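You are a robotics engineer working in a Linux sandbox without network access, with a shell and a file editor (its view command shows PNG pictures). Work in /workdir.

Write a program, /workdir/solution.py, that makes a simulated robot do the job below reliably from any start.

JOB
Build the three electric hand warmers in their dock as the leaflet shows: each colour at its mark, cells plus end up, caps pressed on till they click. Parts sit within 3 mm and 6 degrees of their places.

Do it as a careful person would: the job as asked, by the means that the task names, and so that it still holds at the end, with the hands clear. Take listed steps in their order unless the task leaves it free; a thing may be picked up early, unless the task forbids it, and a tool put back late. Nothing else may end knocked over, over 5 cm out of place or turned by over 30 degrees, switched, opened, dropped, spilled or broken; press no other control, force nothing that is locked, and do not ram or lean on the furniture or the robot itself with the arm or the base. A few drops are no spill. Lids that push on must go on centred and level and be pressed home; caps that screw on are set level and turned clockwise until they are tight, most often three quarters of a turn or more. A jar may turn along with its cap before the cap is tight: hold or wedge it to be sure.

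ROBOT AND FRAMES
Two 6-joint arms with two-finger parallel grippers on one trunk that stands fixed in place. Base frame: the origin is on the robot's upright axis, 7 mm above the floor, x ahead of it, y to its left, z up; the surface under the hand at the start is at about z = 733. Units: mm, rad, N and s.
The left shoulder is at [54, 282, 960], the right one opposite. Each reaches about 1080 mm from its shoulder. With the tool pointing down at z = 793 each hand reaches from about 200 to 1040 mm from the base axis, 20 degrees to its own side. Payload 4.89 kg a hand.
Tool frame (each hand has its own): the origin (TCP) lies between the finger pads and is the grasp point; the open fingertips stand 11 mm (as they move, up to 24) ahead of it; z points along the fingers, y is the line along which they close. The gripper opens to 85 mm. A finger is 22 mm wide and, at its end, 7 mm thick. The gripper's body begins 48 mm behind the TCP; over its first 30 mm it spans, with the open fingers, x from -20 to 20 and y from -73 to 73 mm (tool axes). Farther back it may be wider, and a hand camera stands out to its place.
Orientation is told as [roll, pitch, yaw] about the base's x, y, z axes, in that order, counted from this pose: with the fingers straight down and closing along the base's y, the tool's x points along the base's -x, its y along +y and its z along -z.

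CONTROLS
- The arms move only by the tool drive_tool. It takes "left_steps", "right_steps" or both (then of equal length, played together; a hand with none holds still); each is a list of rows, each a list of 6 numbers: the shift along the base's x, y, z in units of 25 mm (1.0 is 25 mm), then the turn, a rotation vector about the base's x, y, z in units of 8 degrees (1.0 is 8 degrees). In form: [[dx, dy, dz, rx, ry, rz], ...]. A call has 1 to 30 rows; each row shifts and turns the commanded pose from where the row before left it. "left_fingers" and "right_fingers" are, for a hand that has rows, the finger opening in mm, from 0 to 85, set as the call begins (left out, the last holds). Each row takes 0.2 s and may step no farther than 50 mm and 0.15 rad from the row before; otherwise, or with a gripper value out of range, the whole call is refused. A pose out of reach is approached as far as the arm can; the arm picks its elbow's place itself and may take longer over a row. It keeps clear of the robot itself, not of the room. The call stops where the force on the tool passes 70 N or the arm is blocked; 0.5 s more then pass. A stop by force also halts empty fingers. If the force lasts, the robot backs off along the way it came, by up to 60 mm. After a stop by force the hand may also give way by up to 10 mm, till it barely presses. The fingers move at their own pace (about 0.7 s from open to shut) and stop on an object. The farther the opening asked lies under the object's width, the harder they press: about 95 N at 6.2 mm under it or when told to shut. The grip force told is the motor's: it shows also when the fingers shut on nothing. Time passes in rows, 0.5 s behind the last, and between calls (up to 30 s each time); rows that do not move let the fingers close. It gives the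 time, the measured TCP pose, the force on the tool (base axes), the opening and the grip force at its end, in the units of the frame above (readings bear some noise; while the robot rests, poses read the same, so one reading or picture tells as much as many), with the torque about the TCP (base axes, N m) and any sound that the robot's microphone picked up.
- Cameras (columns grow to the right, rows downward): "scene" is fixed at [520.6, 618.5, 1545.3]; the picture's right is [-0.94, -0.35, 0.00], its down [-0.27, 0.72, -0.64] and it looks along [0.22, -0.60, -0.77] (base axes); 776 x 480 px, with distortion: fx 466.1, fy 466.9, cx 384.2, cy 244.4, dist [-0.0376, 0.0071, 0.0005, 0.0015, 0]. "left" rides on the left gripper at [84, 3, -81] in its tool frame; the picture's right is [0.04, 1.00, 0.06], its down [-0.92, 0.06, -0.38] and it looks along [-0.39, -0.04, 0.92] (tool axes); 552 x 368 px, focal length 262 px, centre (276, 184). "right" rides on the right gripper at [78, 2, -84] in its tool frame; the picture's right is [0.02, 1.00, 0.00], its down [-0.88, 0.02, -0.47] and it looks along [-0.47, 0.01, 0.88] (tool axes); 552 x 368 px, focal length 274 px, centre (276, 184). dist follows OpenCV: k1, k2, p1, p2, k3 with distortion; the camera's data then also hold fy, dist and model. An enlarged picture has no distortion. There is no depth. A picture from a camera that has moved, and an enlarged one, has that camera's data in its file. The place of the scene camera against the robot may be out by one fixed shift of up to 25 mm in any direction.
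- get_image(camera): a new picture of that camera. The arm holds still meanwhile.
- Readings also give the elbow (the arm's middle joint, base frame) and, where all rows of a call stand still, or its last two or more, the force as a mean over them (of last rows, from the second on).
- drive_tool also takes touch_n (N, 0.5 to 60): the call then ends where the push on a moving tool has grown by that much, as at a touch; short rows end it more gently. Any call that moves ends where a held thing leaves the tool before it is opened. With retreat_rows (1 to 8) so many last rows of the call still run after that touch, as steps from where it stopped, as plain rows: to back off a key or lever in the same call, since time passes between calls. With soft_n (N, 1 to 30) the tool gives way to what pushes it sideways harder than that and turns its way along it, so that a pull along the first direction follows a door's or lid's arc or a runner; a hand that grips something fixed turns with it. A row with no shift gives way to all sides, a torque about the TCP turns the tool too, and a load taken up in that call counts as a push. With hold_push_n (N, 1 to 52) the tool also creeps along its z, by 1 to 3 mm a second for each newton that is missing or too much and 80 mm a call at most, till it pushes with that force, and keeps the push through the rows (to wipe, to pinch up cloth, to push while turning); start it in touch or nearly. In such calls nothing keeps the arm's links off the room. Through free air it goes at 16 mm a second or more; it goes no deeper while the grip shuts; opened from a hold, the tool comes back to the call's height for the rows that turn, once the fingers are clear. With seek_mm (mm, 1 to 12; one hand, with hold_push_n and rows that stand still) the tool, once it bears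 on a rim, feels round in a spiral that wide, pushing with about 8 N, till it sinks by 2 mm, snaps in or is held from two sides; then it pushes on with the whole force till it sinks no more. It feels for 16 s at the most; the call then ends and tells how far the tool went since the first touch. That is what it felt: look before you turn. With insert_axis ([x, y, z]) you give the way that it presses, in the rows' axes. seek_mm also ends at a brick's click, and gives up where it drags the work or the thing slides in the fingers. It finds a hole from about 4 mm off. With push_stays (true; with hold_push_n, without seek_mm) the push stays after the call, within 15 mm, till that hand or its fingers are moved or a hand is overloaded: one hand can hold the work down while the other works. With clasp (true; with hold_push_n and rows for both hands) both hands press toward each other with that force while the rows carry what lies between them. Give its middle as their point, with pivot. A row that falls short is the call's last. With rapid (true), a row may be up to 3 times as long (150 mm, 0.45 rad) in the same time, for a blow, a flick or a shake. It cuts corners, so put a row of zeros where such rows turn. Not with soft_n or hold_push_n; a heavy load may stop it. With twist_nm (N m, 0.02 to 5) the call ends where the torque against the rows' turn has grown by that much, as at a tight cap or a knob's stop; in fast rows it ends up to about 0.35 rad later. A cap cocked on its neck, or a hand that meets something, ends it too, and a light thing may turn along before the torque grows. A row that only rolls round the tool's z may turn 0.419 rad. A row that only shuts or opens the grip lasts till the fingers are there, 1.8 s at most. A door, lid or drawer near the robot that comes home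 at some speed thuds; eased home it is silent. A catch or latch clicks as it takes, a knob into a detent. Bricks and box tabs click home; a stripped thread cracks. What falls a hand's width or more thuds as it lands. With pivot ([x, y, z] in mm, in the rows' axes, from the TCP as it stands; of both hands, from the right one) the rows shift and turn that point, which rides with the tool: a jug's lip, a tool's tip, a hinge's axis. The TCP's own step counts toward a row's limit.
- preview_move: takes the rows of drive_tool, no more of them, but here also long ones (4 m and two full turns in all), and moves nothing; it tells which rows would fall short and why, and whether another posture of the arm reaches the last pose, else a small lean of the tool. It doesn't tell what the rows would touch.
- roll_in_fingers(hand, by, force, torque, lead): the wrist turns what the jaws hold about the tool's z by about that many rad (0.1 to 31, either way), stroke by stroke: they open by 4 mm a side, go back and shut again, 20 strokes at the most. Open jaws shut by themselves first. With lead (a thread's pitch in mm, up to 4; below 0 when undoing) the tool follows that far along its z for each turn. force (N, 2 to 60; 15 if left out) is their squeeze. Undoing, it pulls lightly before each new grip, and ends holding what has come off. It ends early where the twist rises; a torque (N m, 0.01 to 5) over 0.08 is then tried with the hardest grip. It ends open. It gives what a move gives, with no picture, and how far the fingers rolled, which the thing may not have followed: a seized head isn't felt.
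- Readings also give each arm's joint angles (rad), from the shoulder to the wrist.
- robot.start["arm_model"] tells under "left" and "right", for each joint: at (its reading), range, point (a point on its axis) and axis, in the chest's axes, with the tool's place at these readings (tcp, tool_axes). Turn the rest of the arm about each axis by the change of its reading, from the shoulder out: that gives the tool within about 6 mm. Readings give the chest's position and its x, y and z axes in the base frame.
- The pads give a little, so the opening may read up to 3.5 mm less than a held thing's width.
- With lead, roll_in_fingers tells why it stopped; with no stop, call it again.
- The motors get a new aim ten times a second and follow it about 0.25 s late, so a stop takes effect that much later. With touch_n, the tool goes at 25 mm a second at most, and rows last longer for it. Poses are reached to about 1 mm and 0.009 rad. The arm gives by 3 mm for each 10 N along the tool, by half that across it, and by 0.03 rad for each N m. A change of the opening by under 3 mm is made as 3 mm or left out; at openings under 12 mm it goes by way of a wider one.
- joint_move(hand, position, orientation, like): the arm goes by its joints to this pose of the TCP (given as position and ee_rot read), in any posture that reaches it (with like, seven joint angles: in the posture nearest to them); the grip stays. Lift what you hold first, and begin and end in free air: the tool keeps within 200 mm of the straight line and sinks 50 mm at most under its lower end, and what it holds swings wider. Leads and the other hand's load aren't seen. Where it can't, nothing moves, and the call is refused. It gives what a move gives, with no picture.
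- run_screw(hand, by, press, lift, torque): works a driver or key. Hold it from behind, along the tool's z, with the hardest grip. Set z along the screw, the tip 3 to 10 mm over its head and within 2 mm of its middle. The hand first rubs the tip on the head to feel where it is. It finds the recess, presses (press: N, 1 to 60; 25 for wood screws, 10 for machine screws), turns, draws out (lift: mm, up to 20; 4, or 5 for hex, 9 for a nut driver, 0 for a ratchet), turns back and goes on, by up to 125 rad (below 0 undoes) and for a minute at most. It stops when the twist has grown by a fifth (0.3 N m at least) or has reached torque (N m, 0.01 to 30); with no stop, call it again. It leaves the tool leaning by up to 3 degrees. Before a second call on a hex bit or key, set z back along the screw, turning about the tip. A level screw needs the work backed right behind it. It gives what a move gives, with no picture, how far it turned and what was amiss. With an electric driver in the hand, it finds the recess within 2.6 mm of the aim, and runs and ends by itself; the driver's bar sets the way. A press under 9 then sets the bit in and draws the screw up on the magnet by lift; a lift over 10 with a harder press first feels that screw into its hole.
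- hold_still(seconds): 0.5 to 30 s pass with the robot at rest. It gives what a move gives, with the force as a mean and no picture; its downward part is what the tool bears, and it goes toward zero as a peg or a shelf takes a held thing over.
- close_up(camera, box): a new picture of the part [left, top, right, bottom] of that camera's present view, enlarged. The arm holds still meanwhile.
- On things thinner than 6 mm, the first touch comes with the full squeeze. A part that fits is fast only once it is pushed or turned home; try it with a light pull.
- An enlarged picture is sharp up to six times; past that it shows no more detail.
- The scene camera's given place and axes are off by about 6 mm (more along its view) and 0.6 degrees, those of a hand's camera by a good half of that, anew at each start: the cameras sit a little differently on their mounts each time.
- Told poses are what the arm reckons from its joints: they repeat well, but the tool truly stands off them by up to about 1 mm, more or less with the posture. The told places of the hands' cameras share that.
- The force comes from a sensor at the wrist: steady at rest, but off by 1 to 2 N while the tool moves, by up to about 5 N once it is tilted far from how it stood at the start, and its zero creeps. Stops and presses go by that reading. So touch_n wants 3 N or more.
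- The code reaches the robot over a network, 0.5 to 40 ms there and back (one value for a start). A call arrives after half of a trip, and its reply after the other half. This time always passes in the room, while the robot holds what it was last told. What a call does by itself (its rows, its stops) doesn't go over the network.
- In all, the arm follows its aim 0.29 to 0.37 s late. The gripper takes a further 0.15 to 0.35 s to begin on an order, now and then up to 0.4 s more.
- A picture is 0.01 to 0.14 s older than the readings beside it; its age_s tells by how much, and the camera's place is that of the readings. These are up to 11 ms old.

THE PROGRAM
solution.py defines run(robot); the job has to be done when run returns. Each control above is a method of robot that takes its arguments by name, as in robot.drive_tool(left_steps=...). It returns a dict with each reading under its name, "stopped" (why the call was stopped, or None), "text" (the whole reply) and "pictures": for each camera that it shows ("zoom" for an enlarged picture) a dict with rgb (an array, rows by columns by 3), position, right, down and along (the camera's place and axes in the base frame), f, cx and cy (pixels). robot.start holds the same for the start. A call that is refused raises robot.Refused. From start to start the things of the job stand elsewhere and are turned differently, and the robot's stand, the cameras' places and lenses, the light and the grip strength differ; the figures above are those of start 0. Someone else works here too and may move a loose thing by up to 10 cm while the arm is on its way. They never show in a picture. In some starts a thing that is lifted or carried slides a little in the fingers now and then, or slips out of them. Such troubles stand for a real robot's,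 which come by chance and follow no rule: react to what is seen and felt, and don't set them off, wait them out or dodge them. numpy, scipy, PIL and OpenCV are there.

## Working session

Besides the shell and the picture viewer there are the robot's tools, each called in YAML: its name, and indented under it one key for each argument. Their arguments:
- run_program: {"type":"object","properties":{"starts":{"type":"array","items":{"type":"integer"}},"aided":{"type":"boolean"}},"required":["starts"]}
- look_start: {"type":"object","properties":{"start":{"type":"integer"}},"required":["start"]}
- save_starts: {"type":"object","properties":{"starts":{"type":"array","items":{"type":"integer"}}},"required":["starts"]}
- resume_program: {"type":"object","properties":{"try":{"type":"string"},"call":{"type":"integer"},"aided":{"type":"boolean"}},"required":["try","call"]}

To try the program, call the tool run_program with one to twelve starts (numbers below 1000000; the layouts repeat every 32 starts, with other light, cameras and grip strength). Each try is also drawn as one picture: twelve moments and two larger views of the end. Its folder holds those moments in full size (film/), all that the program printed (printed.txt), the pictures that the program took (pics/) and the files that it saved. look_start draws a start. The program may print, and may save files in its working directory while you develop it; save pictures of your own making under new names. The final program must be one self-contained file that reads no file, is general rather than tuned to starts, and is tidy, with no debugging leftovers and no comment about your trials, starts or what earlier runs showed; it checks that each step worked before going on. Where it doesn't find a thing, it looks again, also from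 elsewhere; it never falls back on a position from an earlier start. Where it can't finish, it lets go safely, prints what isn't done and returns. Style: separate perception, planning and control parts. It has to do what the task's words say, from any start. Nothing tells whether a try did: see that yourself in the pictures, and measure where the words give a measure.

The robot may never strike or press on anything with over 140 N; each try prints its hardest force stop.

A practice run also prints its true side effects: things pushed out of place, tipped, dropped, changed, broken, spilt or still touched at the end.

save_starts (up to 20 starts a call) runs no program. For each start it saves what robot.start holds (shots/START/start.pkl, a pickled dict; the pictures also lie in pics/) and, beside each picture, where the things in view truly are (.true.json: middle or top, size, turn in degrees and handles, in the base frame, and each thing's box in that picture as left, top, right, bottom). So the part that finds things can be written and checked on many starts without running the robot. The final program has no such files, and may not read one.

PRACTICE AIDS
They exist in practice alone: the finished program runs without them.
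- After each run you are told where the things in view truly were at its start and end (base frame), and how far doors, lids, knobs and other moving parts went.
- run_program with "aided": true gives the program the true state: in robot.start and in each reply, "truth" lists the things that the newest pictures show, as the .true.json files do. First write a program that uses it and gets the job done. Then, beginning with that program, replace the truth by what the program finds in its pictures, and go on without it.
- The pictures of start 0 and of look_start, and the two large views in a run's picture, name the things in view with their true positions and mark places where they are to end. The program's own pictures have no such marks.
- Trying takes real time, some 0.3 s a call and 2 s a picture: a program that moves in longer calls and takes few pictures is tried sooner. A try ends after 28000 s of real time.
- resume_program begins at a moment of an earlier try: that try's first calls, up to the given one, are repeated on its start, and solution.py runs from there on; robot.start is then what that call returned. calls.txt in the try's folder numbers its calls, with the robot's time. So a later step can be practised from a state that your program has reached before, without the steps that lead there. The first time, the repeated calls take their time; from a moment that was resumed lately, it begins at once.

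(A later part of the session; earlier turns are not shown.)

```bash
cd /workdir && cat src/6_bench.py src/8_control.py
```

```text
# ======================================================================================
# Perception: all that is known about the workplace
# ======================================================================================

# The leaflet's steps in their order: how high above the pocket's floor each kind sits, and where along it.
STEPS = {"core": (0.0, (0,)), "shell": (14.2, (0,)), "cell": (14.2, (-BAY_OFFSET, BAY_OFFSET)),
         "bridge": (70.8, (0,)), "cap": (58.2, (0,))}
# How far above its seat each kind meets what it goes into or over.
ENTRY = {"core": 10.0, "shell": 49.5, "cell": 49.5, "bridge": 8.6, "cap": 27.1}
MATES = {"core": "dock", "shell": "core", "cell": "core", "bridge": "cell", "cap": "bridge"}
TINTED = ("core", "shell", "cap")


@dataclass(eq=False)
class Seat:
    """The place of one part in the warmer of some colour, in the dock's frame.

    It is `filled` once a part is in it, and `done` once that part is known to be home.
    `offset` tells how far from its ideal place that part was last seen.
    """
    kind: str
    warmer: str
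    local: np.ndarray
    offset: np.ndarray = None
    filled: bool = False
    clicked: bool = False
    done: bool = False

    def __str__(self):
        return f"{self.kind} of the {self.warmer} warmer"

    def takes(self, part):
        return part.kind == self.kind and part.colour in ("", self.warmer)


class Bench:
    """The table with the dock, the trays, the parts and whatever else stands on it."""

    def __init__(self, views, dock, scale):
        self.dock, self.scale = dock, scale
        self.dock_shape = dock_shape(scale)
        self.shapes = part_shapes(scale)
        self.table = dock[2, 3] - DOCK_HEIGHT * scale
        self.seats = [Seat(kind, colour, shift(mark + x * scale, 0, (z - POCKET_DEPTH) * scale))
                      for kind, (z, places) in STEPS.items()
                      for colour, mark in read_marks(views, dock, scale).items() for x in places]
        self.grid = Grid(*WORKSPACE, 4)
        self.trays, self.sockets = [], []
        self.locate_trays(views)
        self.leaflet = find_leaflet(views, dock, self.table)
        self.loose = []
        self.awkward = []  # tool poses in which a step has failed
        self.bumps = []  # top outlines of unseen things that an arm has met
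        self.map_obstacles(views)

    def locate_trays(self, views):
        trays = find_trays(views, self.table + TRAY_RIM)
        if len(trays) >= len(self.trays):
            self.trays = [fit_rims(views, tray, self.table) for tray in trays]
            self.sockets = [top for tray in self.trays for top in find_sockets(views, tray, self.table, self.scale)]

    def locate_dock(self, views):
        """Follows the dock if it has been shifted."""
        found = find_dock(views)
        guesses = [self.dock] + ([placed(found[0], [*found[0][:2, 3], self.dock[2, 3]])] if found else [])
        fits = [fit_pose(self.dock_shape, guess, best_views(views, guess[:3, 3], 10), [5, 5, 0, 0, 0, 1.5],
                         reaches=(16, 6, 3, 1.5)) for guess in guesses]
        pose, support = max(fits, key=lambda fit: fit[1])
        corners = self.dock_shape.corners
        if support > 0.45 and np.abs(apply(pose, corners) - apply(self.dock, corners)).max() > 1.2:
            self.dock = pose

    def review(self, views):
        """Finds the dock and the trays anew, and gives up the seats of a warmer that no longer stands."""
        self.locate_dock(views)
        self.locate_trays(views)
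        for colour in COLOURS:
            filled = [seat for seat in self.seats if seat.warmer == colour and seat.filled]
            if not any(self.still_holds(seat, views) for seat in filled if seat.kind in TINTED):
                for seat in filled:
                    seat.filled = seat.clicked = seat.done = False

    def still_holds(self, seat, views):
        part = self.part_at(seat)
        return refit(part, best_views(views, part.middle), [1, 1, 1, 1, 1, 1], self.seat_blockers(seat)).merit > 0.42

    def step(self):
        """The kind of part whose turn it is; None when all is built."""
        return next((seat.kind for seat in self.seats if not seat.done), None)

    def open_seats(self, kind):
        return [seat for seat in self.seats if seat.kind == kind and not seat.filled]

    def part_at(self, seat):
        return Part(seat.kind, self.shapes[seat.kind], self.dock @ seat.local, seat.warmer * (seat.kind in TINTED))

    def entered(self, part, seat):
        """Whether the part is in the seat, or far enough on its way into it to be pressed home."""
        offset = part.middle - self.part_at(seat).middle
        twist = 0 if seat.kind == "cell" else wrapped(2 * (heading(part.pose[:3, 0]) - heading(self.dock[:3, 0]))) / 2
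        return (np.linalg.norm(offset[:2]) < 3.5 and -4 < offset[2] < ENTRY[seat.kind] * self.scale - 3
                and angle_between(part.pose[:3, 2], UP) < 8 and abs(twist) < 7)

    def seated(self):
        return [self.part_at(seat) for seat in self.seats if seat.filled]

    def strays(self):
        """The loose parts that lie on the dock, the uppermost first."""
        over = [part for part in self.loose
                if (np.abs(apply(inverse(self.dock), part.middle)) < self.dock_shape.high + 5)[:2].all()]
        return sorted(over, key=lambda part: -part.middle[2])

    def blockers(self, but=None):
        """Boxes round everything that may hide a loose part."""
        dock = self.dock, self.dock_shape.low, self.dock_shape.high
        return [dock] + [part.box for part in self.loose + self.seated() if part is not but]

    def seat_blockers(self, seat):
        """Boxes round everything that may hide the part in a seat."""
        covering = seat.kind not in ("shell", "cell")
        others = [self.part_at(other) for other in self.seats
                  if other.filled and other is not seat and not (covering and other.warmer == seat.warmer)]
        boxes = [(part.pose, points.min(0), points.max(0))
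                 for part in others + self.loose for points in part.shape.solids]
        return self.blockers()[:1] + boxes + self.obstacle_boxes()

    def obstacle_boxes(self):
        return [(np.eye(4), np.r_[top[:, :2].min(0), self.table], top.max(0)) for top in self.obstacles]

    def supports(self):
        """Top outlines of what parts may rest on, other than the table."""
        return ([np.c_[tray, np.full(4, self.table + TRAY_FLOOR)] for tray in self.trays]
                + [apply(self.dock, self.dock_shape.corners)])

    def rims(self):
        rims = []
        for tray in self.trays:
            inner = tray + 2 * RIM_WIDTH * unit(tray.mean(0) - tray)
            rims += [np.c_[[tray[k - 1], tray[k], inner[k - 1], inner[k]], np.full(4, self.table + TRAY_RIM)]
                     for k in range(4)]
        return rims

    def outlines(self, but=None):
        """Point sets that cover everything on the table, each up to its highest point."""
        parts = [points for part in self.loose + self.seated() if part is not but for points in part.solids]
        return self.supports() + self.rims() + self.sockets + self.leaflet + self.obstacles + self.bumps + parts

    def relief(self, grid, outlines):
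        heights = np.full(grid.shape, self.table, np.float32)
        for points in sorted(outlines, key=lambda points: points[:, 2].max()):
            grid.filled(heights, points, points[:, 2].max())
        return heights

    def fellows(self, seat, kind):
        """The seats of some kind in the same warmer."""
        return [other for other in self.seats if other.warmer == seat.warmer and other.kind == kind]

    def aim_for(self, seat, kind):
        """The seat's pose, shifted toward where its warmer's parts of that kind really sit."""
        offsets = [other.offset for other in self.fellows(seat, kind) if other.done]
        return shift(*0.7 * np.mean(offsets or [UP], 0)[:2]) @ self.dock @ seat.local

    def registered(self, views, blockers):
        """Those of the views that show the dock with what is fast in it, each moved to fit that exactly."""
        fast = [seat for seat in self.seats if seat.done and seat.kind in TINTED]
        pieces = [(self.dock_shape, np.eye(4))] + [(self.shapes[seat.kind], seat.local) for seat in fast]
        shape = Shape([apply(local, points) for piece, local in pieces for points in piece.solids],
                      [apply(local, points) for piece, local in pieces for points in piece.lines])
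        others = self.loose + [self.part_at(seat) for seat in self.seats if seat.filled and seat not in fast]
        blockers = blockers + [part.box for part in others] + self.obstacle_boxes()
        fits = [fit_pose(shape, self.dock, [view], [1, 1, 1, 0.3, 0.3, 0.3], blockers, frame=view.pose,
                         reaches=(4 + np.linalg.norm(view.eye - self.dock[:3, 3]) / 60, 4, 1.5)) for view in views]
        return [view.moved(self.dock @ inverse(pose)) for view, (pose, support) in zip(views, fits) if support > 0.45]

    def open_area(self):
        """Where parts are looked for: on the table, but not in tall things."""
        tall = ndimage.binary_erosion(self.relief(self.grid, self.obstacles) > self.table + 110, disc(5))
        return self.top & ~tall & (self.relief(self.grid, self.leaflet) < self.table + 40)

    def resting_candidates(self, views):
        """Whatever in an overview may be a part that rests flat on something, or is in a seat."""
        seated = self.seated()
        space, floor = PaintSpace(views, self.grid, self.table, seated), self.relief(self.grid, self.supports())
        parts = [Part(kind, shape, pose) for kind, shape in self.shapes.items() if self.open_seats(kind)
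                 for pose in space.resting_poses(shape, rests_of(kind), floor, self.open_area())]
        parts += [part.end_for_end() for part in parts if part.tipped == 1 and part.kind != "core"]
        parts = [part for part in parts if not any(part.overlaps(other) for other in seated)]
        parts += [replace(self.part_at(seat), pose=shift(z=z) @ self.part_at(seat).pose)
                  for seat in self.open_seats(self.step()) for z in np.arange(0, ENTRY[seat.kind], 5)]
        return try_candidates(parts, views, 6, seated)

    def askew_candidates(self, views):
        """Whatever may be a part in any attitude, of the kinds of which too few have been made out."""
        sure = [part for part in self.loose if part.merit > 0.65]
        missing = {kind: len(self.open_seats(kind)) - sum(part.kind == kind for part in sure) for kind in STEPS}
        if not any(missing.values()):
            return []
        space = PaintSpace(views, self.grid, self.table, sure + self.seated())
        floor = self.relief(self.grid, self.known())
        parts = [Part(kind, shape, pose) for kind, shape in self.shapes.items() if missing[kind]
                 for pose in space.any_poses(shape, floor, self.open_area(), missing[kind] + 5)]
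        parts = try_candidates(parts + [part.end_for_end() for part in parts], views, 6, sure + self.seated(), ASKEW_FREEDOM)
        return [part for part in parts if not self.sunk(part)]

    def sunk(self, part):
        """Whether the part would reach into the table, a tray or the dock, as only a shadow can."""
        floor = cv2.erode(self.relief(self.grid, self.supports()), disc(1))
        return (floor[self.grid.cells(part.corners)] - part.corners[:, 2]).max() > 4 + POCKET_DEPTH * (part.kind == "core")

    def shortlist(self, candidates, least, spare=0):
        """The best candidates of each kind, as many as are still needed and some to spare."""
        best = winners(candidates, least)
        return [part for kind in STEPS
                for part in [part for part in best if part.kind == kind][:len(self.open_seats(kind)) + spare]]

    def take_stock(self, candidates, views):
        """Decides which candidates are the loose parts."""
        likely = self.shortlist(candidates, 0.4) + self.seated()
        self.loose = self.shortlist(try_candidates(candidates, views, 3, likely), 0.48)
        for kind in TINTED:
            parts = [part for part in self.loose if part.kind == kind]
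            if parts:
                name_colours(parts, [seat.warmer for seat in self.open_seats(kind)], views, self.loose)
        for seat in self.open_seats(self.step()):
            for part in self.loose:
                if seat.takes(part) and self.entered(part, seat):
                    seat.filled = True
                    self.loose.remove(part)
                    break

    def known(self):
        """The corners of the trays, the dock and the parts."""
        return ([np.vstack([top, top - TRAY_FLOOR * UP, top + (TRAY_RIM - TRAY_FLOOR) * UP]) for top in self.supports()]
                + self.sockets + [part.corners for part in self.loose + self.seated()])

    def map_obstacles(self, views):
        self.obstacles, self.bare, self.top = find_obstacles(views, self.grid, self.table, self.known(), self.leaflet)


# ======================================================================================
# Control
# ======================================================================================

class Setback(Exception):
    """A step did not work out, in the given tool pose if that may have been the reason."""

    def __init__(self, what, tool=None):
        super().__init__(what)
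        self.tool = tool


class Bump(Setback):
    """An arm came down on something; `outline` tells about where its top is."""

    def __init__(self, what, tool, side):
        super().__init__(what, tool)
        self.outline = Posture(side, tool[None]).spine[0, 3:6] - (ARM_RADIUS - 30) * UP


class Arm:
    """One arm with its gripper and camera."""

    SQUEEZE = 5.0  # the fingers are told to close this far under a part's width

    def __init__(self, robot, side):
        self.robot, self.side = robot, side
        self.snaps = 0
        self.load = None  # the part in the hand, with its pose in the tool frame
        self.read(robot.start)
        self.aim = self.pose
        self.camera = Camera(robot.start["pictures"][side], self.pose)

    def read(self, reply):
        self.pose = shift(*reply[f"{self.side}_position"])
        self.pose[:3, :3] = Rotation.from_euler("xyz", reply[f"{self.side}_ee_rot"]).as_matrix() @ FINGERS_DOWN[:3, :3]
        self.force = np.array(reply[f"{self.side}_contact_force"], float)
        self.opening = reply[f"{self.side}_opening"]
        self.holding = reply[f"{self.side}_finger_force"] > 6 and self.opening > 5
        sounds = " ".join(line for line in reply["text"].splitlines() if line.startswith("heard"))
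        self.snaps += "snap" in sounds or "click" in sounds

    def follow(self, poses, pace=48.0, fingers=None, **options):
        """Drives through the poses, `pace` mm a row at most; tells whether it got to the end."""
        rows, aims = [], [self.aim]
        for pose in poses:
            start = aims[-1]
            step = np.r_[pose[:3, 3] - start[:3, 3], as_vector(pose @ inverse(start))[3:]]
            count = int(np.ceil(max(np.linalg.norm(step[:3]) / pace, np.linalg.norm(step[3:]) / 8.4) - 1e-6))
            for share in np.arange(1, count + 1) / max(count, 1):
                rows.append((step / count / [25, 25, 25, 8, 8, 8]).tolist())
                aims.append(placed(turn(*share * step[3:]) @ start, start[:3, 3] + share * step[:3]))
        rows.append([0.0] * 6)
        if fingers is not None:
            options[f"{self.side}_fingers"] = float(np.clip(fingers, 0, FULL_OPENING))
        for first in range(0, len(rows), 30):
            reply = self.robot.drive_tool(**{f"{self.side}_steps": rows[first:first + 30]}, **options)
            self.read(reply)
            if self.load and not self.holding:
                lost, self.load, self.aim = self.load, None, self.pose
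                raise Setback(f"the {lost} slipped out of the fingers")
            if "leant on" in reply["text"] and aims[-1][2, 3] < aims[0][2, 3]:
                self.aim = self.pose
                raise Bump(f"the {self.side} arm touched something", self.pose, self.side)
            if reply["stopped"]:
                self.aim = self.pose
                return False
        # The arm keeps its own aim; it can differ from the reading only by the arm's small steps.
        limit = np.repeat([0.6, 0.3], 3)
        self.aim = self.pose @ nudge(as_vector(inverse(self.pose) @ aims[-1]).clip(-limit, limit))
        return True

    def go(self, poses, pace=48.0, fingers=None):
        """Drives through poses in free air."""
        if not self.follow(poses, pace, fingers):
            raise Setback(f"the {self.side} arm was stopped on its way")

    def distance_to(self, pose):
        return np.linalg.norm((self.pose - pose)[:3, 3])

    def boxes(self, load=False):
        """Boxes round the hand where it now is, and round its load if that is asked for."""
        hand = [(self.pose, *box) for box in gripper_boxes(self.opening)]
        return hand + ([self.carried().box] if load and self.load else [])

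    def carried(self):
        """The part in the hand, where it now is."""
        return replace(self.load, pose=self.pose @ self.load.pose)

    def rise(self, height, pace=20.0):
        return self.follow([shift(z=height) @ self.aim], pace)

    def feel_to(self, pose, force):
        """Goes slowly to the pose, but stops at a touch; tells whether it got there."""
        return self.follow([pose], pace=5.0, touch_n=force)

    def set_fingers(self, opening):
        self.follow([], fingers=opening)

    def look(self):
        return View(self.robot.get_image(camera=self.side)["pictures"][self.side], self.camera, self.opening)

    def look_at(self, point, radius):
        """An enlarged view of a ball of this radius round the point."""
        x, y, depth = apply(inverse(self.pose @ self.camera.mount), point)
        frame = self.camera.frame
        half = frame / 2 * np.clip(2 * radius * self.camera.focal / depth / frame[1], 1 / 6, 1)
        middle = np.clip(self.camera.centre + self.camera.focal * np.array([x, y]) / depth, half, frame - half)
        box = np.rint([*(middle - half), *(middle + half)]).astype(int).tolist()
        return View(self.robot.close_up(camera=self.side, box=box)["pictures"]["zoom"], self.camera, self.opening)
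```

```bash
cd /workdir && cat src/7_plan.py
```

```text
# ======================================================================================
# Planning: what the arms reach and what they must keep clear of
# ======================================================================================

SHOULDER = np.array([60.0, 420.0, 960.0])  # where the left arm's first two axes meet
UPPER_ARM, FOREARM, WRIST_OFFSET, WRIST_LINK, HAND_LENGTH = 425.0, 392.0, 134.0, 100.0, 242.0
ARM_RADIUS = 60.0
MOST_STRETCH = 806.0
MOST_ROLL = 155.0
MOST_LEAN = 52.0


def parking_pose(side):
    """Out of the other arm's way, with the camera on the middle of the table."""
    return shift(470, 480 * SIDES[side], 1080) @ turn(z=-50 * SIDES[side]) @ turn(y=-40) @ FINGERS_DOWN


class Posture:
    """How an arm stands for each of an array of tool poses."""

    def __init__(self, side, tools):
        self.side, self.tools = side, tools
        shoulder = SHOULDER * [1, SIDES[side], 1]
        axis = tools[:, :3, 2]
        wrist = tools[:, :3, 3] - HAND_LENGTH * axis
        x, y, _ = (wrist - shoulder).T
        bearing = np.arctan2(y, x) + SIDES[side] * np.arcsin((WRIST_OFFSET / np.hypot(x, y)).clip(0, 1))
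        self.ahead = np.c_[np.cos(bearing), np.sin(bearing), 0 * bearing]
        link = unit(np.cross(axis, np.cross(UP, self.ahead)))
        knee = wrist - WRIST_LINK * link
        out, up = ((knee - shoulder) * self.ahead).sum(1), knee[:, 2] - shoulder[2]
        self.bearing = np.degrees(bearing)
        self.stretch = np.hypot(out, up)
        self.roll = np.degrees(np.arctan2((np.cross(axis, link) * tools[:, :3, 0]).sum(1), -(link * tools[:, :3, 0]).sum(1)))
        self.lean = np.degrees(np.arccos(-axis[:, 2].clip(-1, 1)))

        cosine = (UPPER_ARM ** 2 + self.stretch ** 2 - FOREARM ** 2) / (2 * UPPER_ARM * self.stretch)
        rise = (np.arctan2(up, out) + np.arccos(cosine.clip(-1, 1)))[:, None]
        elbow = shoulder + UPPER_ARM * (np.cos(rise) * self.ahead + np.sin(rise) * UP)
        cuff = shoulder + out[:, None] * self.ahead + up[:, None] * UP
        forearm = [cuff + share * (elbow - cuff) for share in np.linspace(0, 1, 7)]
        self.spine = np.stack([wrist + 45 * axis, wrist, (wrist + knee) / 2, knee, (knee + cuff) / 2, *forearm], 1)

    def strain(self):
        """A cost for each pose: infinite where the arm cannot go, or would come near the other one."""
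        parked = parking_pose(self.side)[:2, 3] * [1, -1]
        apart = np.linalg.norm(np.hstack([self.spine, self.tools[:, None, :3, 3]])[..., :2] - parked, axis=2).min(1)
        possible = (self.stretch < MOST_STRETCH) & (np.abs(self.roll) < MOST_ROLL) & (self.lean < MOST_LEAN) & (apart > 220)
        cost = (self.lean / 25) ** 2 + 0.4 * (self.roll / MOST_ROLL) ** 2 + ramp(self.stretch, 780, MOST_STRETCH)
        return np.where(possible, cost, np.inf)


def within_reach(side, tools):
    """The poses, each drawn toward the shoulder as far as it takes to reach it."""
    tools = np.array(tools)
    for _ in range(6):
        posture = Posture(side, tools)
        tools[:, :3, 3] -= posture.ahead * (posture.stretch - MOST_STRETCH).clip(0)[:, None]
    return tools


def box_surface(low, high, gap):
    axes = [np.linspace(a, b, int(np.ceil((b - a) / gap)) + 1) for a, b in zip(low, high)]
    points = np.stack(np.meshgrid(*axes), -1).reshape(-1, 3)
    return points[((points == low) | (points == high)).any(1)]


@functools.lru_cache
def hand_points(opening):
    """Points all over the hand and its camera in the tool frame, with some room to spare behind the fingers."""
    fittings = [((30, -24, -125), (104, 24, -74)), ((-62, -24, -125), (-30, 24, -78))]
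    clouds = []
    for low, high in gripper_boxes(opening) + fittings:
        spare = 0 if high[2] > -40 else 5
        clouds.append(box_surface(np.subtract(low, spare), np.add(high, spare), 14 if spare else 5.5))
    return np.vstack(clouds)


def carried(tools, points):
    """Points of the tool frame, for each of an array of tool poses."""
    tools = tools.astype(np.float32)
    return points.astype(np.float32) @ tools[:, :3, :3].transpose(0, 2, 1) + tools[:, None, :3, 3]


class Terrain:
    """The bench as a relief: what is above it can also be reached straight from above.

    It is made lower by `give` where a part can only be had by feeling for it.
    """

    # Room kept beside and under the hand, and what it costs to have less.
    MARGINS = ((10, 2.5, 0.5), (4, 2.5, 1.5), (2, 2.0, 4.0), (0, 1.5, np.inf))

    def __init__(self, bench, but=None, give=0.0):
        self.grid = Grid(*WORKSPACE, 2)
        self.awkward = bench.awkward
        self.widened = {0: bench.relief(self.grid, bench.outlines(but)) - give}

    def intrusion(self, points, margin):
        """How deep each set of points dips into the relief when that is widened by the margin."""
        if margin not in self.widened:
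            rounds = int(np.ceil(margin / 10))
            self.widened[margin] = cv2.dilate(self.widened[0], disc(margin / rounds / self.grid.step), iterations=rounds)
        return (self.widened[margin][self.grid.cells(points)] - points[..., 2]).max(-1)

    def crowding(self, tools, opening):
        """A cost for each tool pose: the closer the hand comes to things, the higher."""
        points = carried(tools, hand_points(round(opening)))
        cost, close = np.zeros(len(tools)), np.arange(len(tools))
        for beside, under, price in self.MARGINS:
            close = close[self.intrusion(points[close], beside) > -under]
            cost[close] = price
        return cost

    def costs(self, tools, opening, rise=80):
        """For each arm, what it costs to come down to each of the tool poses."""
        costs = {}
        for side in SIDES:
            posture = Posture(side, tools)
            cost = np.maximum(posture.strain(), Posture(side, shift(z=rise) @ tools).strain())
            costs[side] = np.where(self.intrusion(posture.spine, ARM_RADIUS) > -ARM_RADIUS, np.inf, cost)
        wanted = np.isfinite(np.minimum(*costs.values())) & (np.abs(tools[:, 2, 1]) < 0.5)
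        crowding = np.full(len(tools), np.inf)
        crowding[wanted] = self.crowding(tools[wanted], opening)
        for pose in self.awkward:
            crowding += 5 * (np.abs((tools - pose) / [0.35, 0.35, 0.35, 20]).max((1, 2)) < 1)
        return {side: cost + crowding for side, cost in costs.items()}

    def path(self, side, start, goal, opening, load):
        """Tool poses that lead up from the start, over everything on the way, and down to the goal.

        A load is carried no higher than it has to be.
        """
        ends = np.array([np.r_[pose[:3, 3], swing_and_yaw(side, pose)] for pose in (start, goal)])
        change = ends[1] - ends[0]
        count = int(max(np.linalg.norm(change[:3]) / 40, np.linalg.norm(change[3:]) / 7)) + 2
        tools = [shift(*row[:3]) @ turn(*row[3:5]) @ turn(z=row[5]) @ FINGERS_DOWN for row in np.linspace(*ends, count)]
        points = hand_points(round(opening))
        if load:
            points = np.vstack([points, apply(load.pose, box_surface(load.shape.low, load.shape.high, 10))])
            tools = [shift(z=ends[:, 2].min() - tool[2, 3]) @ tool for tool in tools[:-1]] + tools[-1:]
        for _ in range(3):
            tools = within_reach(side, tools)
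            lift = np.maximum(self.intrusion(carried(tools, points), 20) + 15,
                              self.intrusion(Posture(side, tools).spine, ARM_RADIUS + 10) + ARM_RADIUS)
            needed = np.maximum(ndimage.maximum_filter1d(tools[:, 2, 3] + lift, 3), tools[:, 2, 3])
            tools[:, 2, 3] = np.minimum(np.maximum.accumulate(needed), np.maximum.accumulate(needed[::-1])[::-1])
        above = [shift(z=np.clip(near[2, 3] - pose[2, 3], 0, 60)) @ pose for pose, near in ((start, tools[0]), (goal, tools[-1]))]
        return [above[0], *tools, above[1], goal]


def swing_and_yaw(side, tool):
    """A tool orientation as a swing about x and y after a yaw, counted the way that the wrist can turn."""
    swing = unit(np.cross(-UP, tool[:3, 2])) * angle_between(-UP, tool[:3, 2])
    bearing = Posture(side, tool[None]).bearing[0]
    return swing[0], swing[1], bearing + wrapped(heading(-(turn(*-swing) @ tool)[:3, 0]) - bearing)


# ======================================================================================
# Planning: grasps, moves and places to look from
# ======================================================================================

FINGER_GAP = 6.5  # by so much the open fingers are wider than the part
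# The flats that the pads may take, one for each solid of a kind: half the length along x and y, lower and upper end.
FLATS = {"core": [(18, 7.5, 2, 14.2), (19, 8.5, 16, 63.7)], "shell": [(18, 7.5, 0, 44)], "cap": [(18, 7.5, 0, 32)],
         "cell": [(0, 0, 1.4, 62.3)], "bridge": [(19, 8.5, 0, 9.9)]}
# A cell is let go this far above its seat at most, so that the fingers can hold it lower down.
SLACK = {"cell": 8.0}
# The ways in, as six-vectors from where a part meets its mate.  A shell fits its core closely, so it
# leans to hook one corner over that of the core, is drawn up against it, and only then set straight.
STRAIGHT_IN = ((0, 0, 9, 0, 0, 0), (0, 0, -4, 0, 0, 0))
CORNER_FIRST = ((2.5, 2.5, 10, -7, 4, 0), (2.5, 2.5, 1.5, -7, 4, 0), (-1.2, -1, 0.5, -7, 4, 0),
                (-1.2, -1, -4, -3, 2, 0), (0, 0, -9, 0, 0, 0))


class Grasps:
    """The ways to take one kind of part, as tool poses in its frame.

    The array `tools` is indexed by grip and by the turns about the part's axis that leave it
    the same; `widths` and `costs` are indexed by grip.
    """

    def __init__(self, kind, shape, scale):
        self.spins = np.array([turn(z=angle) for angle in range(0, 360, 15 if kind == "cell" else 180)])
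        grips = [grip for points, (*halves, low, high) in zip(shape.solids, np.multiply(FLATS[kind], scale))
                 for axis in range(1 if kind == "cell" else 2)
                 for grip in self.grips(shape, 90 * axis, np.ptp(points[:, 1 - axis]), halves[axis], low, high)]
        if kind == "cell":
            length = shape.size[2]
            ends = self.spins @ shift(*shape.middle) @ turn(x=90) @ shift(z=6 - fingertip(length))
            grips += [(ends @ shift(x) @ turn(z=roll), length, 4.0 + abs(x) / 10) for x in (0, -5, 5, -9, 9) for roll in (0, 180)]
        self.tools, self.widths, self.costs = (np.array(column) for column in zip(*grips))

    def grips(self, shape, quarter, width, half, low, high):
        """The tool poses, width and cost of each grip on one pair of flats."""
        flat = np.array([(x, 0, z) for x in np.linspace(-half, half, 9) for z in np.arange(low + 0.25, high, 0.5)])
        surface = apply(turn(z=-quarter), np.vstack([box_surface(part.min(0), part.max(0), 4) for part in shape.solids]))
        for x, z, lead, tilt in self.pinches(half, low, high):
            tool = shift(x, 0, z) @ turn(y=tilt) @ FINGERS_DOWN @ shift(z=lead - fingertip(width))
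            off_centre = 0 if x == 0 else 0.5 + 1.5 * (abs(x) > half - 2)
            cost = self.looseness(flat, tool, width) + off_centre + 0.3 * (quarter != 0)
            if np.isfinite(cost) and self.fits(surface, tool, width):
                yield self.spins @ turn(z=quarter) @ tool, width, cost

    @staticmethod
    def pinches(half, low, high):
        """Points (x, z) of a flat, how far the fingertips reach past them, and the fingers' angle from the part's axis."""
        depths = ((1, 0), (3, 1), (4, 3), (6, 5), (9, 0), (9, 7), (13, 2), (13, 11))
        depths = [(down, lead) for down, lead in depths if down < high - low - 2]
        pinches = [(x, high - down, lead, tilt) for x in ((0, -9, 9) if half > 12 else (0,)) for down, lead in depths
                   for tilt in (0, 8, 16, 24, 32, 40, 45, 50)]
        pinches += [(max(half - 1, 5), high - down, lead, tilt) for down, lead in depths[1::2] for tilt in range(-32, 33, 16)]
        pinches += [(0, low + down, lead, tilt) for down, lead in depths for tilt in (135, 155, 180)]
        pinches += [(max(half - 4, 0), z, lead, tilt) for z in np.arange(high - 4, low + 3, -9) for lead in (2, 6)
                    for tilt in (45, 68, 90, 112, 135)]
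        pinches += [(0, z, lead, 90) for z in (low - 5, low, high, high + 5) for lead in (2, 6) if half == 0]
        return dict.fromkeys(pinches + [(-x, z, lead, wrapped(-tilt)) for x, z, lead, tilt in pinches])

    @staticmethod
    def looseness(flat, tool, width):
        """A cost that grows as less of the flat lies under the pad."""
        x, _, z = apply(inverse(tool), flat).T
        touched = flat[(np.abs(x) < PAD_WIDTH / 2) & (z < fingertip(width)) & (z > fingertip(width) - PAD_LENGTH)]
        if not len(touched):
            return np.inf
        depth = 0.5 * len(touched) / min(9, 9 * PAD_WIDTH / (np.ptp(flat[:, 0]) + 1e-6))
        return 15 / depth if depth > 3 else np.inf

    @staticmethod
    def fits(surface, tool, width):
        """Whether the part's surface keeps clear of the palm, and of the pads where it is wider than the flat."""
        x, y, z = apply(inverse(tool), surface).T
        at_palm = (np.abs(x) < 24) & (z < fingertip(width) - 48)
        at_pads = (np.abs(x) < PAD_WIDTH / 2 + 1) & (z < fingertip(width) + 1) & (np.abs(y) > width / 2 + 1)
        return not (at_palm | at_pads).any()

    def costs_at(self, terrain, pose):
        """For each arm, the cost of each grip and turn on a part in this pose."""
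        costs = {side: np.zeros(self.tools.shape[:2]) for side in SIDES}
        for width in np.unique(self.widths):
            chosen = self.widths == width
            for side, cost in terrain.costs((pose @ self.tools[chosen]).reshape(-1, 4, 4), width + FINGER_GAP).items():
                costs[side][chosen] = cost.reshape(-1, len(self.spins))
        return costs

    def best(self, taking, leaving):
        """The cheapest way to serve both ends: its cost, arm, width, and the grasp at each end."""
        totals = {side: taking[side] + (leaving[side].min(1) + self.costs)[:, None] for side in SIDES}
        side = min(SIDES, key=lambda side: totals[side].min())
        grip, spin = np.unravel_index(totals[side].argmin(), totals[side].shape)
        release = self.tools[grip, leaving[side][grip].argmin()]
        return totals[side].min(), side, self.widths[grip], self.tools[grip, spin], release

    def righting(self, tipped):
        """Costs that leave only those grips with which a tipped part can be turned a quarter toward upright."""
        angles = np.degrees(np.arccos(-self.tools[:, :, 2, 2].clip(-1, 1)))
        return dict.fromkeys(SIDES, np.where(np.abs(angles - (90 * tipped - 45)) < 6, 15.0 * tipped, np.inf))


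@dataclass
class Move:
    """Taking a part and bringing it to a seat, or else to a spot on the table where it can be taken better.

    `grasp` and `release` are the tool's poses in the frames of the part and of its goal.
    """
    cost: float
    side: str
    width: float
    grasp: np.ndarray
    release: np.ndarray
    part: Part
    seat: Seat = None
    spot: np.ndarray = None

    @property
    def spin(self):
        """The turn about its own axis with which the part arrives at its goal."""
        return self.release @ inverse(self.grasp)


@dataclass
class Drag:
    """Sliding a part by `pull` under the shut fingertips, which are set on it in the pose `tool`."""
    part: Part
    pull: np.ndarray
    side: str
    tool: np.ndarray


class Planner:
    DETOUR = 3.0  # the cost of setting a part down on the way

    def __init__(self, bench, cameras):
        self.bench, self.cameras = bench, cameras
        self.grasps = {kind: Grasps(kind, shape, bench.scale) for kind, shape in bench.shapes.items()}

    def release_pose(self, seat):
        return shift(z=SLACK.get(seat.kind, 0.0)) @ self.bench.part_at(seat).pose

    def next_plan(self, kind):
        """The best Move or Drag toward filling the open seats of this kind, or None.

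        First the dock is cleared.  Where no grasp has room to spare, a part is dragged into the open
        or else felt for; the other way round with cells, which roll.
        """
        choices = [[part] for part in self.bench.strays()] + [[part for part in self.bench.loose if part.kind == kind]]
        tight = [functools.partial(self.best_move, give=give) for give in (2.0, 4.0)]
        ways = [self.best_move] + ([*tight, self.best_drag] if kind == "cell" else [self.best_drag, *tight])
        return next(filter(None, (way(parts) for way in ways for parts in choices if parts)), None)

    def best_move(self, parts, give=0.0):
        """The best move for one of some parts of one kind, or None."""
        kind = parts[0].kind
        grasps, seats = self.grasps[kind], self.bench.open_seats(kind)
        terrain = Terrain(self.bench, but=parts[0] if len(parts) == 1 else None)
        taking = [grasps.costs_at(Terrain(self.bench, part, give), part.pose) for part in parts]
        leaving = [grasps.costs_at(terrain, self.release_pose(seat)) for seat in seats]
        moves = [[Move(*grasps.best(take, leave), part, seat) for seat, leave in zip(seats, leaving)]
                 for part, take in zip(parts, taking)]
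        table = [[min(move.cost, 50) + 1000 * (not move.seat.takes(move.part)) for move in row] for row in moves]
        for row, column in sorted(zip(*linear_sum_assignment(table)), key=lambda pair: table[pair[0]][pair[1]]):
            options = [moves[row][column]] if kind == self.bench.step() else []
            if not options or options[0].cost > 2.5 * self.DETOUR:
                options += self.detours(parts[row], taking[row], leaving[column])
            move = min(options, key=lambda move: move.cost, default=None)
            if move and np.isfinite(move.cost):
                return move
        return None

    def detours(self, part, taking, leaving):
        """Moves that set the part down on the table, no more tipped than it is, costed all the way to its seat."""
        grasps, terrain = self.grasps[part.kind], Terrain(self.bench, but=part)
        for there in self.spots(part):
            if there.tipped <= part.tipped:
                costs = grasps.costs_at(terrain, there.pose)
                move = Move(*grasps.best(taking, costs), part, spot=there.pose)
                move.cost += self.DETOUR + grasps.best(costs, grasps.righting(there.tipped) if there.tipped else leaving)[0]
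                yield move

    def spots(self, part):
        """The part in all the poses in which it could rest on free places of the table."""
        for place, rest in itertools.product(self.free_places(part), rests_of(part.kind)):
            for yaw in range(0, 1 if part.kind == "cell" and rest != "broad side" else RESTS[rest][1], 45):
                yield replace(part, pose=shift(*place, self.bench.table) @ turn(z=yaw) @ resting(part.shape, rest))

    def free_places(self, part, count=3):
        """Roomy places on the bare table, near the part and the dock."""
        grid = self.bench.grid
        free = self.bench.bare & (self.bench.relief(grid, self.bench.outlines(but=part)) < self.bench.table + 1)
        room = ndimage.distance_transform_edt(free) * grid.step
        places, room = grid.places(*np.nonzero(room > 50)), room[room > 50]
        wanted = (self.bench.dock[:2, 3] + part.middle[:2]) / 2 * [0, 0.6] + [640, 0]
        worth = np.minimum(room, 100) - 0.25 * np.linalg.norm(places - wanted, axis=1)
        for _ in range(count):
            if len(places):
                best = places[worth.argmax()]
                yield best
                apart = np.linalg.norm(places - best, axis=1) > 110
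                places, worth = places[apart], worth[apart]

    def laying_aside(self, side, part, tool, width):
        """The tool pose that lays the held part on a free place of the table, upright if it can be."""
        spots = list(self.spots(part))
        tools = np.array([there.pose @ inverse(part.pose) @ tool for there in spots])
        costs = Terrain(self.bench).costs(tools, width + FINGER_GAP)[side]
        return tools[(costs + [10 * there.tipped for there in spots]).argmin()]

    def way_in(self, side, kind, meeting, grasp, opening):
        """The tool poses that lead a part into its mate, leaning to the side that suits the arm best."""
        steps = np.array(CORNER_FIRST if kind == "shell" else STRAIGHT_IN)
        ways = np.array([[meeting @ nudge(step) @ grasp for step in steps * [x, y, 1, y, x, 1]]
                         for x, y in itertools.product((1, -1), repeat=2)])
        costs = Terrain(self.bench).costs(ways[:, 1], opening, rise=10)[side].clip(0, 100)
        return ways[(costs + Posture(side, ways[:, 1]).stretch / 100).argmin()]

    def viewing(self, point, direction):
        """The arm and tool pose from which a camera sees the point from about that direction."""
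        turns = [turn(z=yaw) @ turn(y=tilt) @ FINGERS_DOWN for yaw in range(0, 360, 15) for tilt in range(-40, 31, 10)]
        terrain, options = Terrain(self.bench), []
        for (side, camera), distance in itertools.product(self.cameras.items(), (230, 310)):
            tools = shift(*point) @ np.array(turns) @ shift(*-apply(camera.mount, [0, -0.15 * distance, distance]))
            askew = 1 - unit((tools @ camera.mount)[:, :3, 3] - point) @ unit(direction)
            costs = terrain.costs(shift(z=-20) @ tools, FULL_OPENING, rise=20)[side] + 40 * askew
            options.append((costs.min(), side, tools[costs.argmin()]))
        return min(options, key=lambda option: option[0])[1:]

    def pressing(self, point, opening, yaws, pull=0 * UP):
        """The arm and tool pose that put the fingertips' lower edge on the point, free for a pull; or None."""
        tools = np.array([shift(*point) @ turn(z=yaw) @ turn(y=tilt) @ FINGERS_DOWN for yaw in yaws for tilt in range(-36, 37, 6)])
        corners = carried(tools, pad_shape(opening).corners)
        lowest = corners[..., 2] < corners[..., 2].min(1, keepdims=True) + 0.01
        tools[:, :3, 3] += point - (corners * lowest[..., None]).sum(1) / lowest.sum(1, keepdims=True)
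        terrain = Terrain(self.bench)
        stages = [terrain.costs(shift(*share * pull + 4 * UP) @ tools, opening, rise=30) for share in (0, 0.5, 1)]
        costs = {side: sum(stage[side] for stage in stages) for side in SIDES}
        side = min(SIDES, key=lambda side: costs[side].min())
        return (side, tools[costs[side].argmin()]) if np.isfinite(costs[side].min()) else None

    def pulls(self, part):
        """Level shifts that would give the part more room, the best first; a cell must not be set rolling."""
        terrain = Terrain(self.bench, but=part)
        free = terrain.widened[0] < part.corners[:, 2].min() + 3.5
        room = (ndimage.distance_transform_edt(free) - ndimage.distance_transform_edt(~free)) * terrain.grid.step
        outline = apply(part.pose, box_surface(part.shape.low, part.shape.high, 6))
        now = room[terrain.grid.cells(outline)].clip(None, 40)

        def gain(pull):
            gaps = room[terrain.grid.cells(outline + np.linspace(0.2, 1, 5)[:, None, None] * pull)].clip(None, 40)
            blocked = gaps.min() < min(now.min(), 0) - 2.5
            return 0.0 if blocked else gaps.min(1).mean() + gaps.mean() - now.min() - now.mean() - 0.1 * pull[0]

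        angles = heading(part.pose[:3, 2]) + np.arange(0, 360, 180 if part.kind == "cell" else 20)
        pulls = [apply(turn(z=angle), [length, 0, 0]) for angle in angles for length in (45, 20)]
        return sorted((pull for pull in pulls if gain(pull) > 2), key=gain, reverse=True)[:8]

    def best_drag(self, parts):
        """The best drag for one of the parts, if it is low enough not to topple; or None."""
        for part in parts:
            if part.merit > 0.6 and np.ptp(part.corners[:, 2]) < 40:
                length = part.pose[:3, part.shape.size.argmax()] * part.shape.size.max()
                for share, pull in itertools.product((0, 0.35, -0.35), self.pulls(part)):
                    point = np.r_[(part.middle + share * length)[:2], part.corners[:, 2].max()]
                    reach = self.pressing(point, 0.0, range(0, 360, 15), pull)
                    if reach:
                        return Drag(part, pull, *reach)
        return None


LOOKING_HEIGHT = WORK_LEVEL + 280


def survey_poses(side, trays):
    """Where one arm looks from to cover its half of the workplace, which the trays mark out."""
    middles = sorted((tray.mean(0) for tray in trays), key=lambda middle: middle[1])
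    frame = shift(*np.mean([middles[0], middles[-1]], 0), LOOKING_HEIGHT) @ turn(z=heading(middles[-1] - middles[0]) - 90)
    stations = [(-340, 130, 0), (-340, 340, 0), (-340, 540, 0), (-230, 420, 0), (-230, 250, 0), (-230, 80, 0),
                (-90, 80, 0), (-90, 250, 0), (-90, 420, 0), (50, 420, 0), (50, 250, 0), (50, 80, 0),
                (50, 150, -130), (50, 290, -130), (20, 400, -110)]
    return within_reach(side, [frame @ shift(x, y * SIDES[side]) @ turn(z=yaw * SIDES[side]) @ FINGERS_DOWN
                               for x, y, yaw in stations])


def inspection_poses(place):
    """The arm that is nearer to a place, and three poses from which it sees the place from different sides."""
    side = "left" if place[1] > 0 else "right"
    frame = shift(*place[:2], LOOKING_HEIGHT) @ turn(z=heading(place - SHOULDER * [1, SIDES[side], 1]))
    return side, within_reach(side, [frame @ shift(x, y) @ turn(-y / 10, tilt) @ FINGERS_DOWN
                                     for x, y, tilt in ((-60, 110, -12), (70, 0, -6), (-60, -110, -12))])
```

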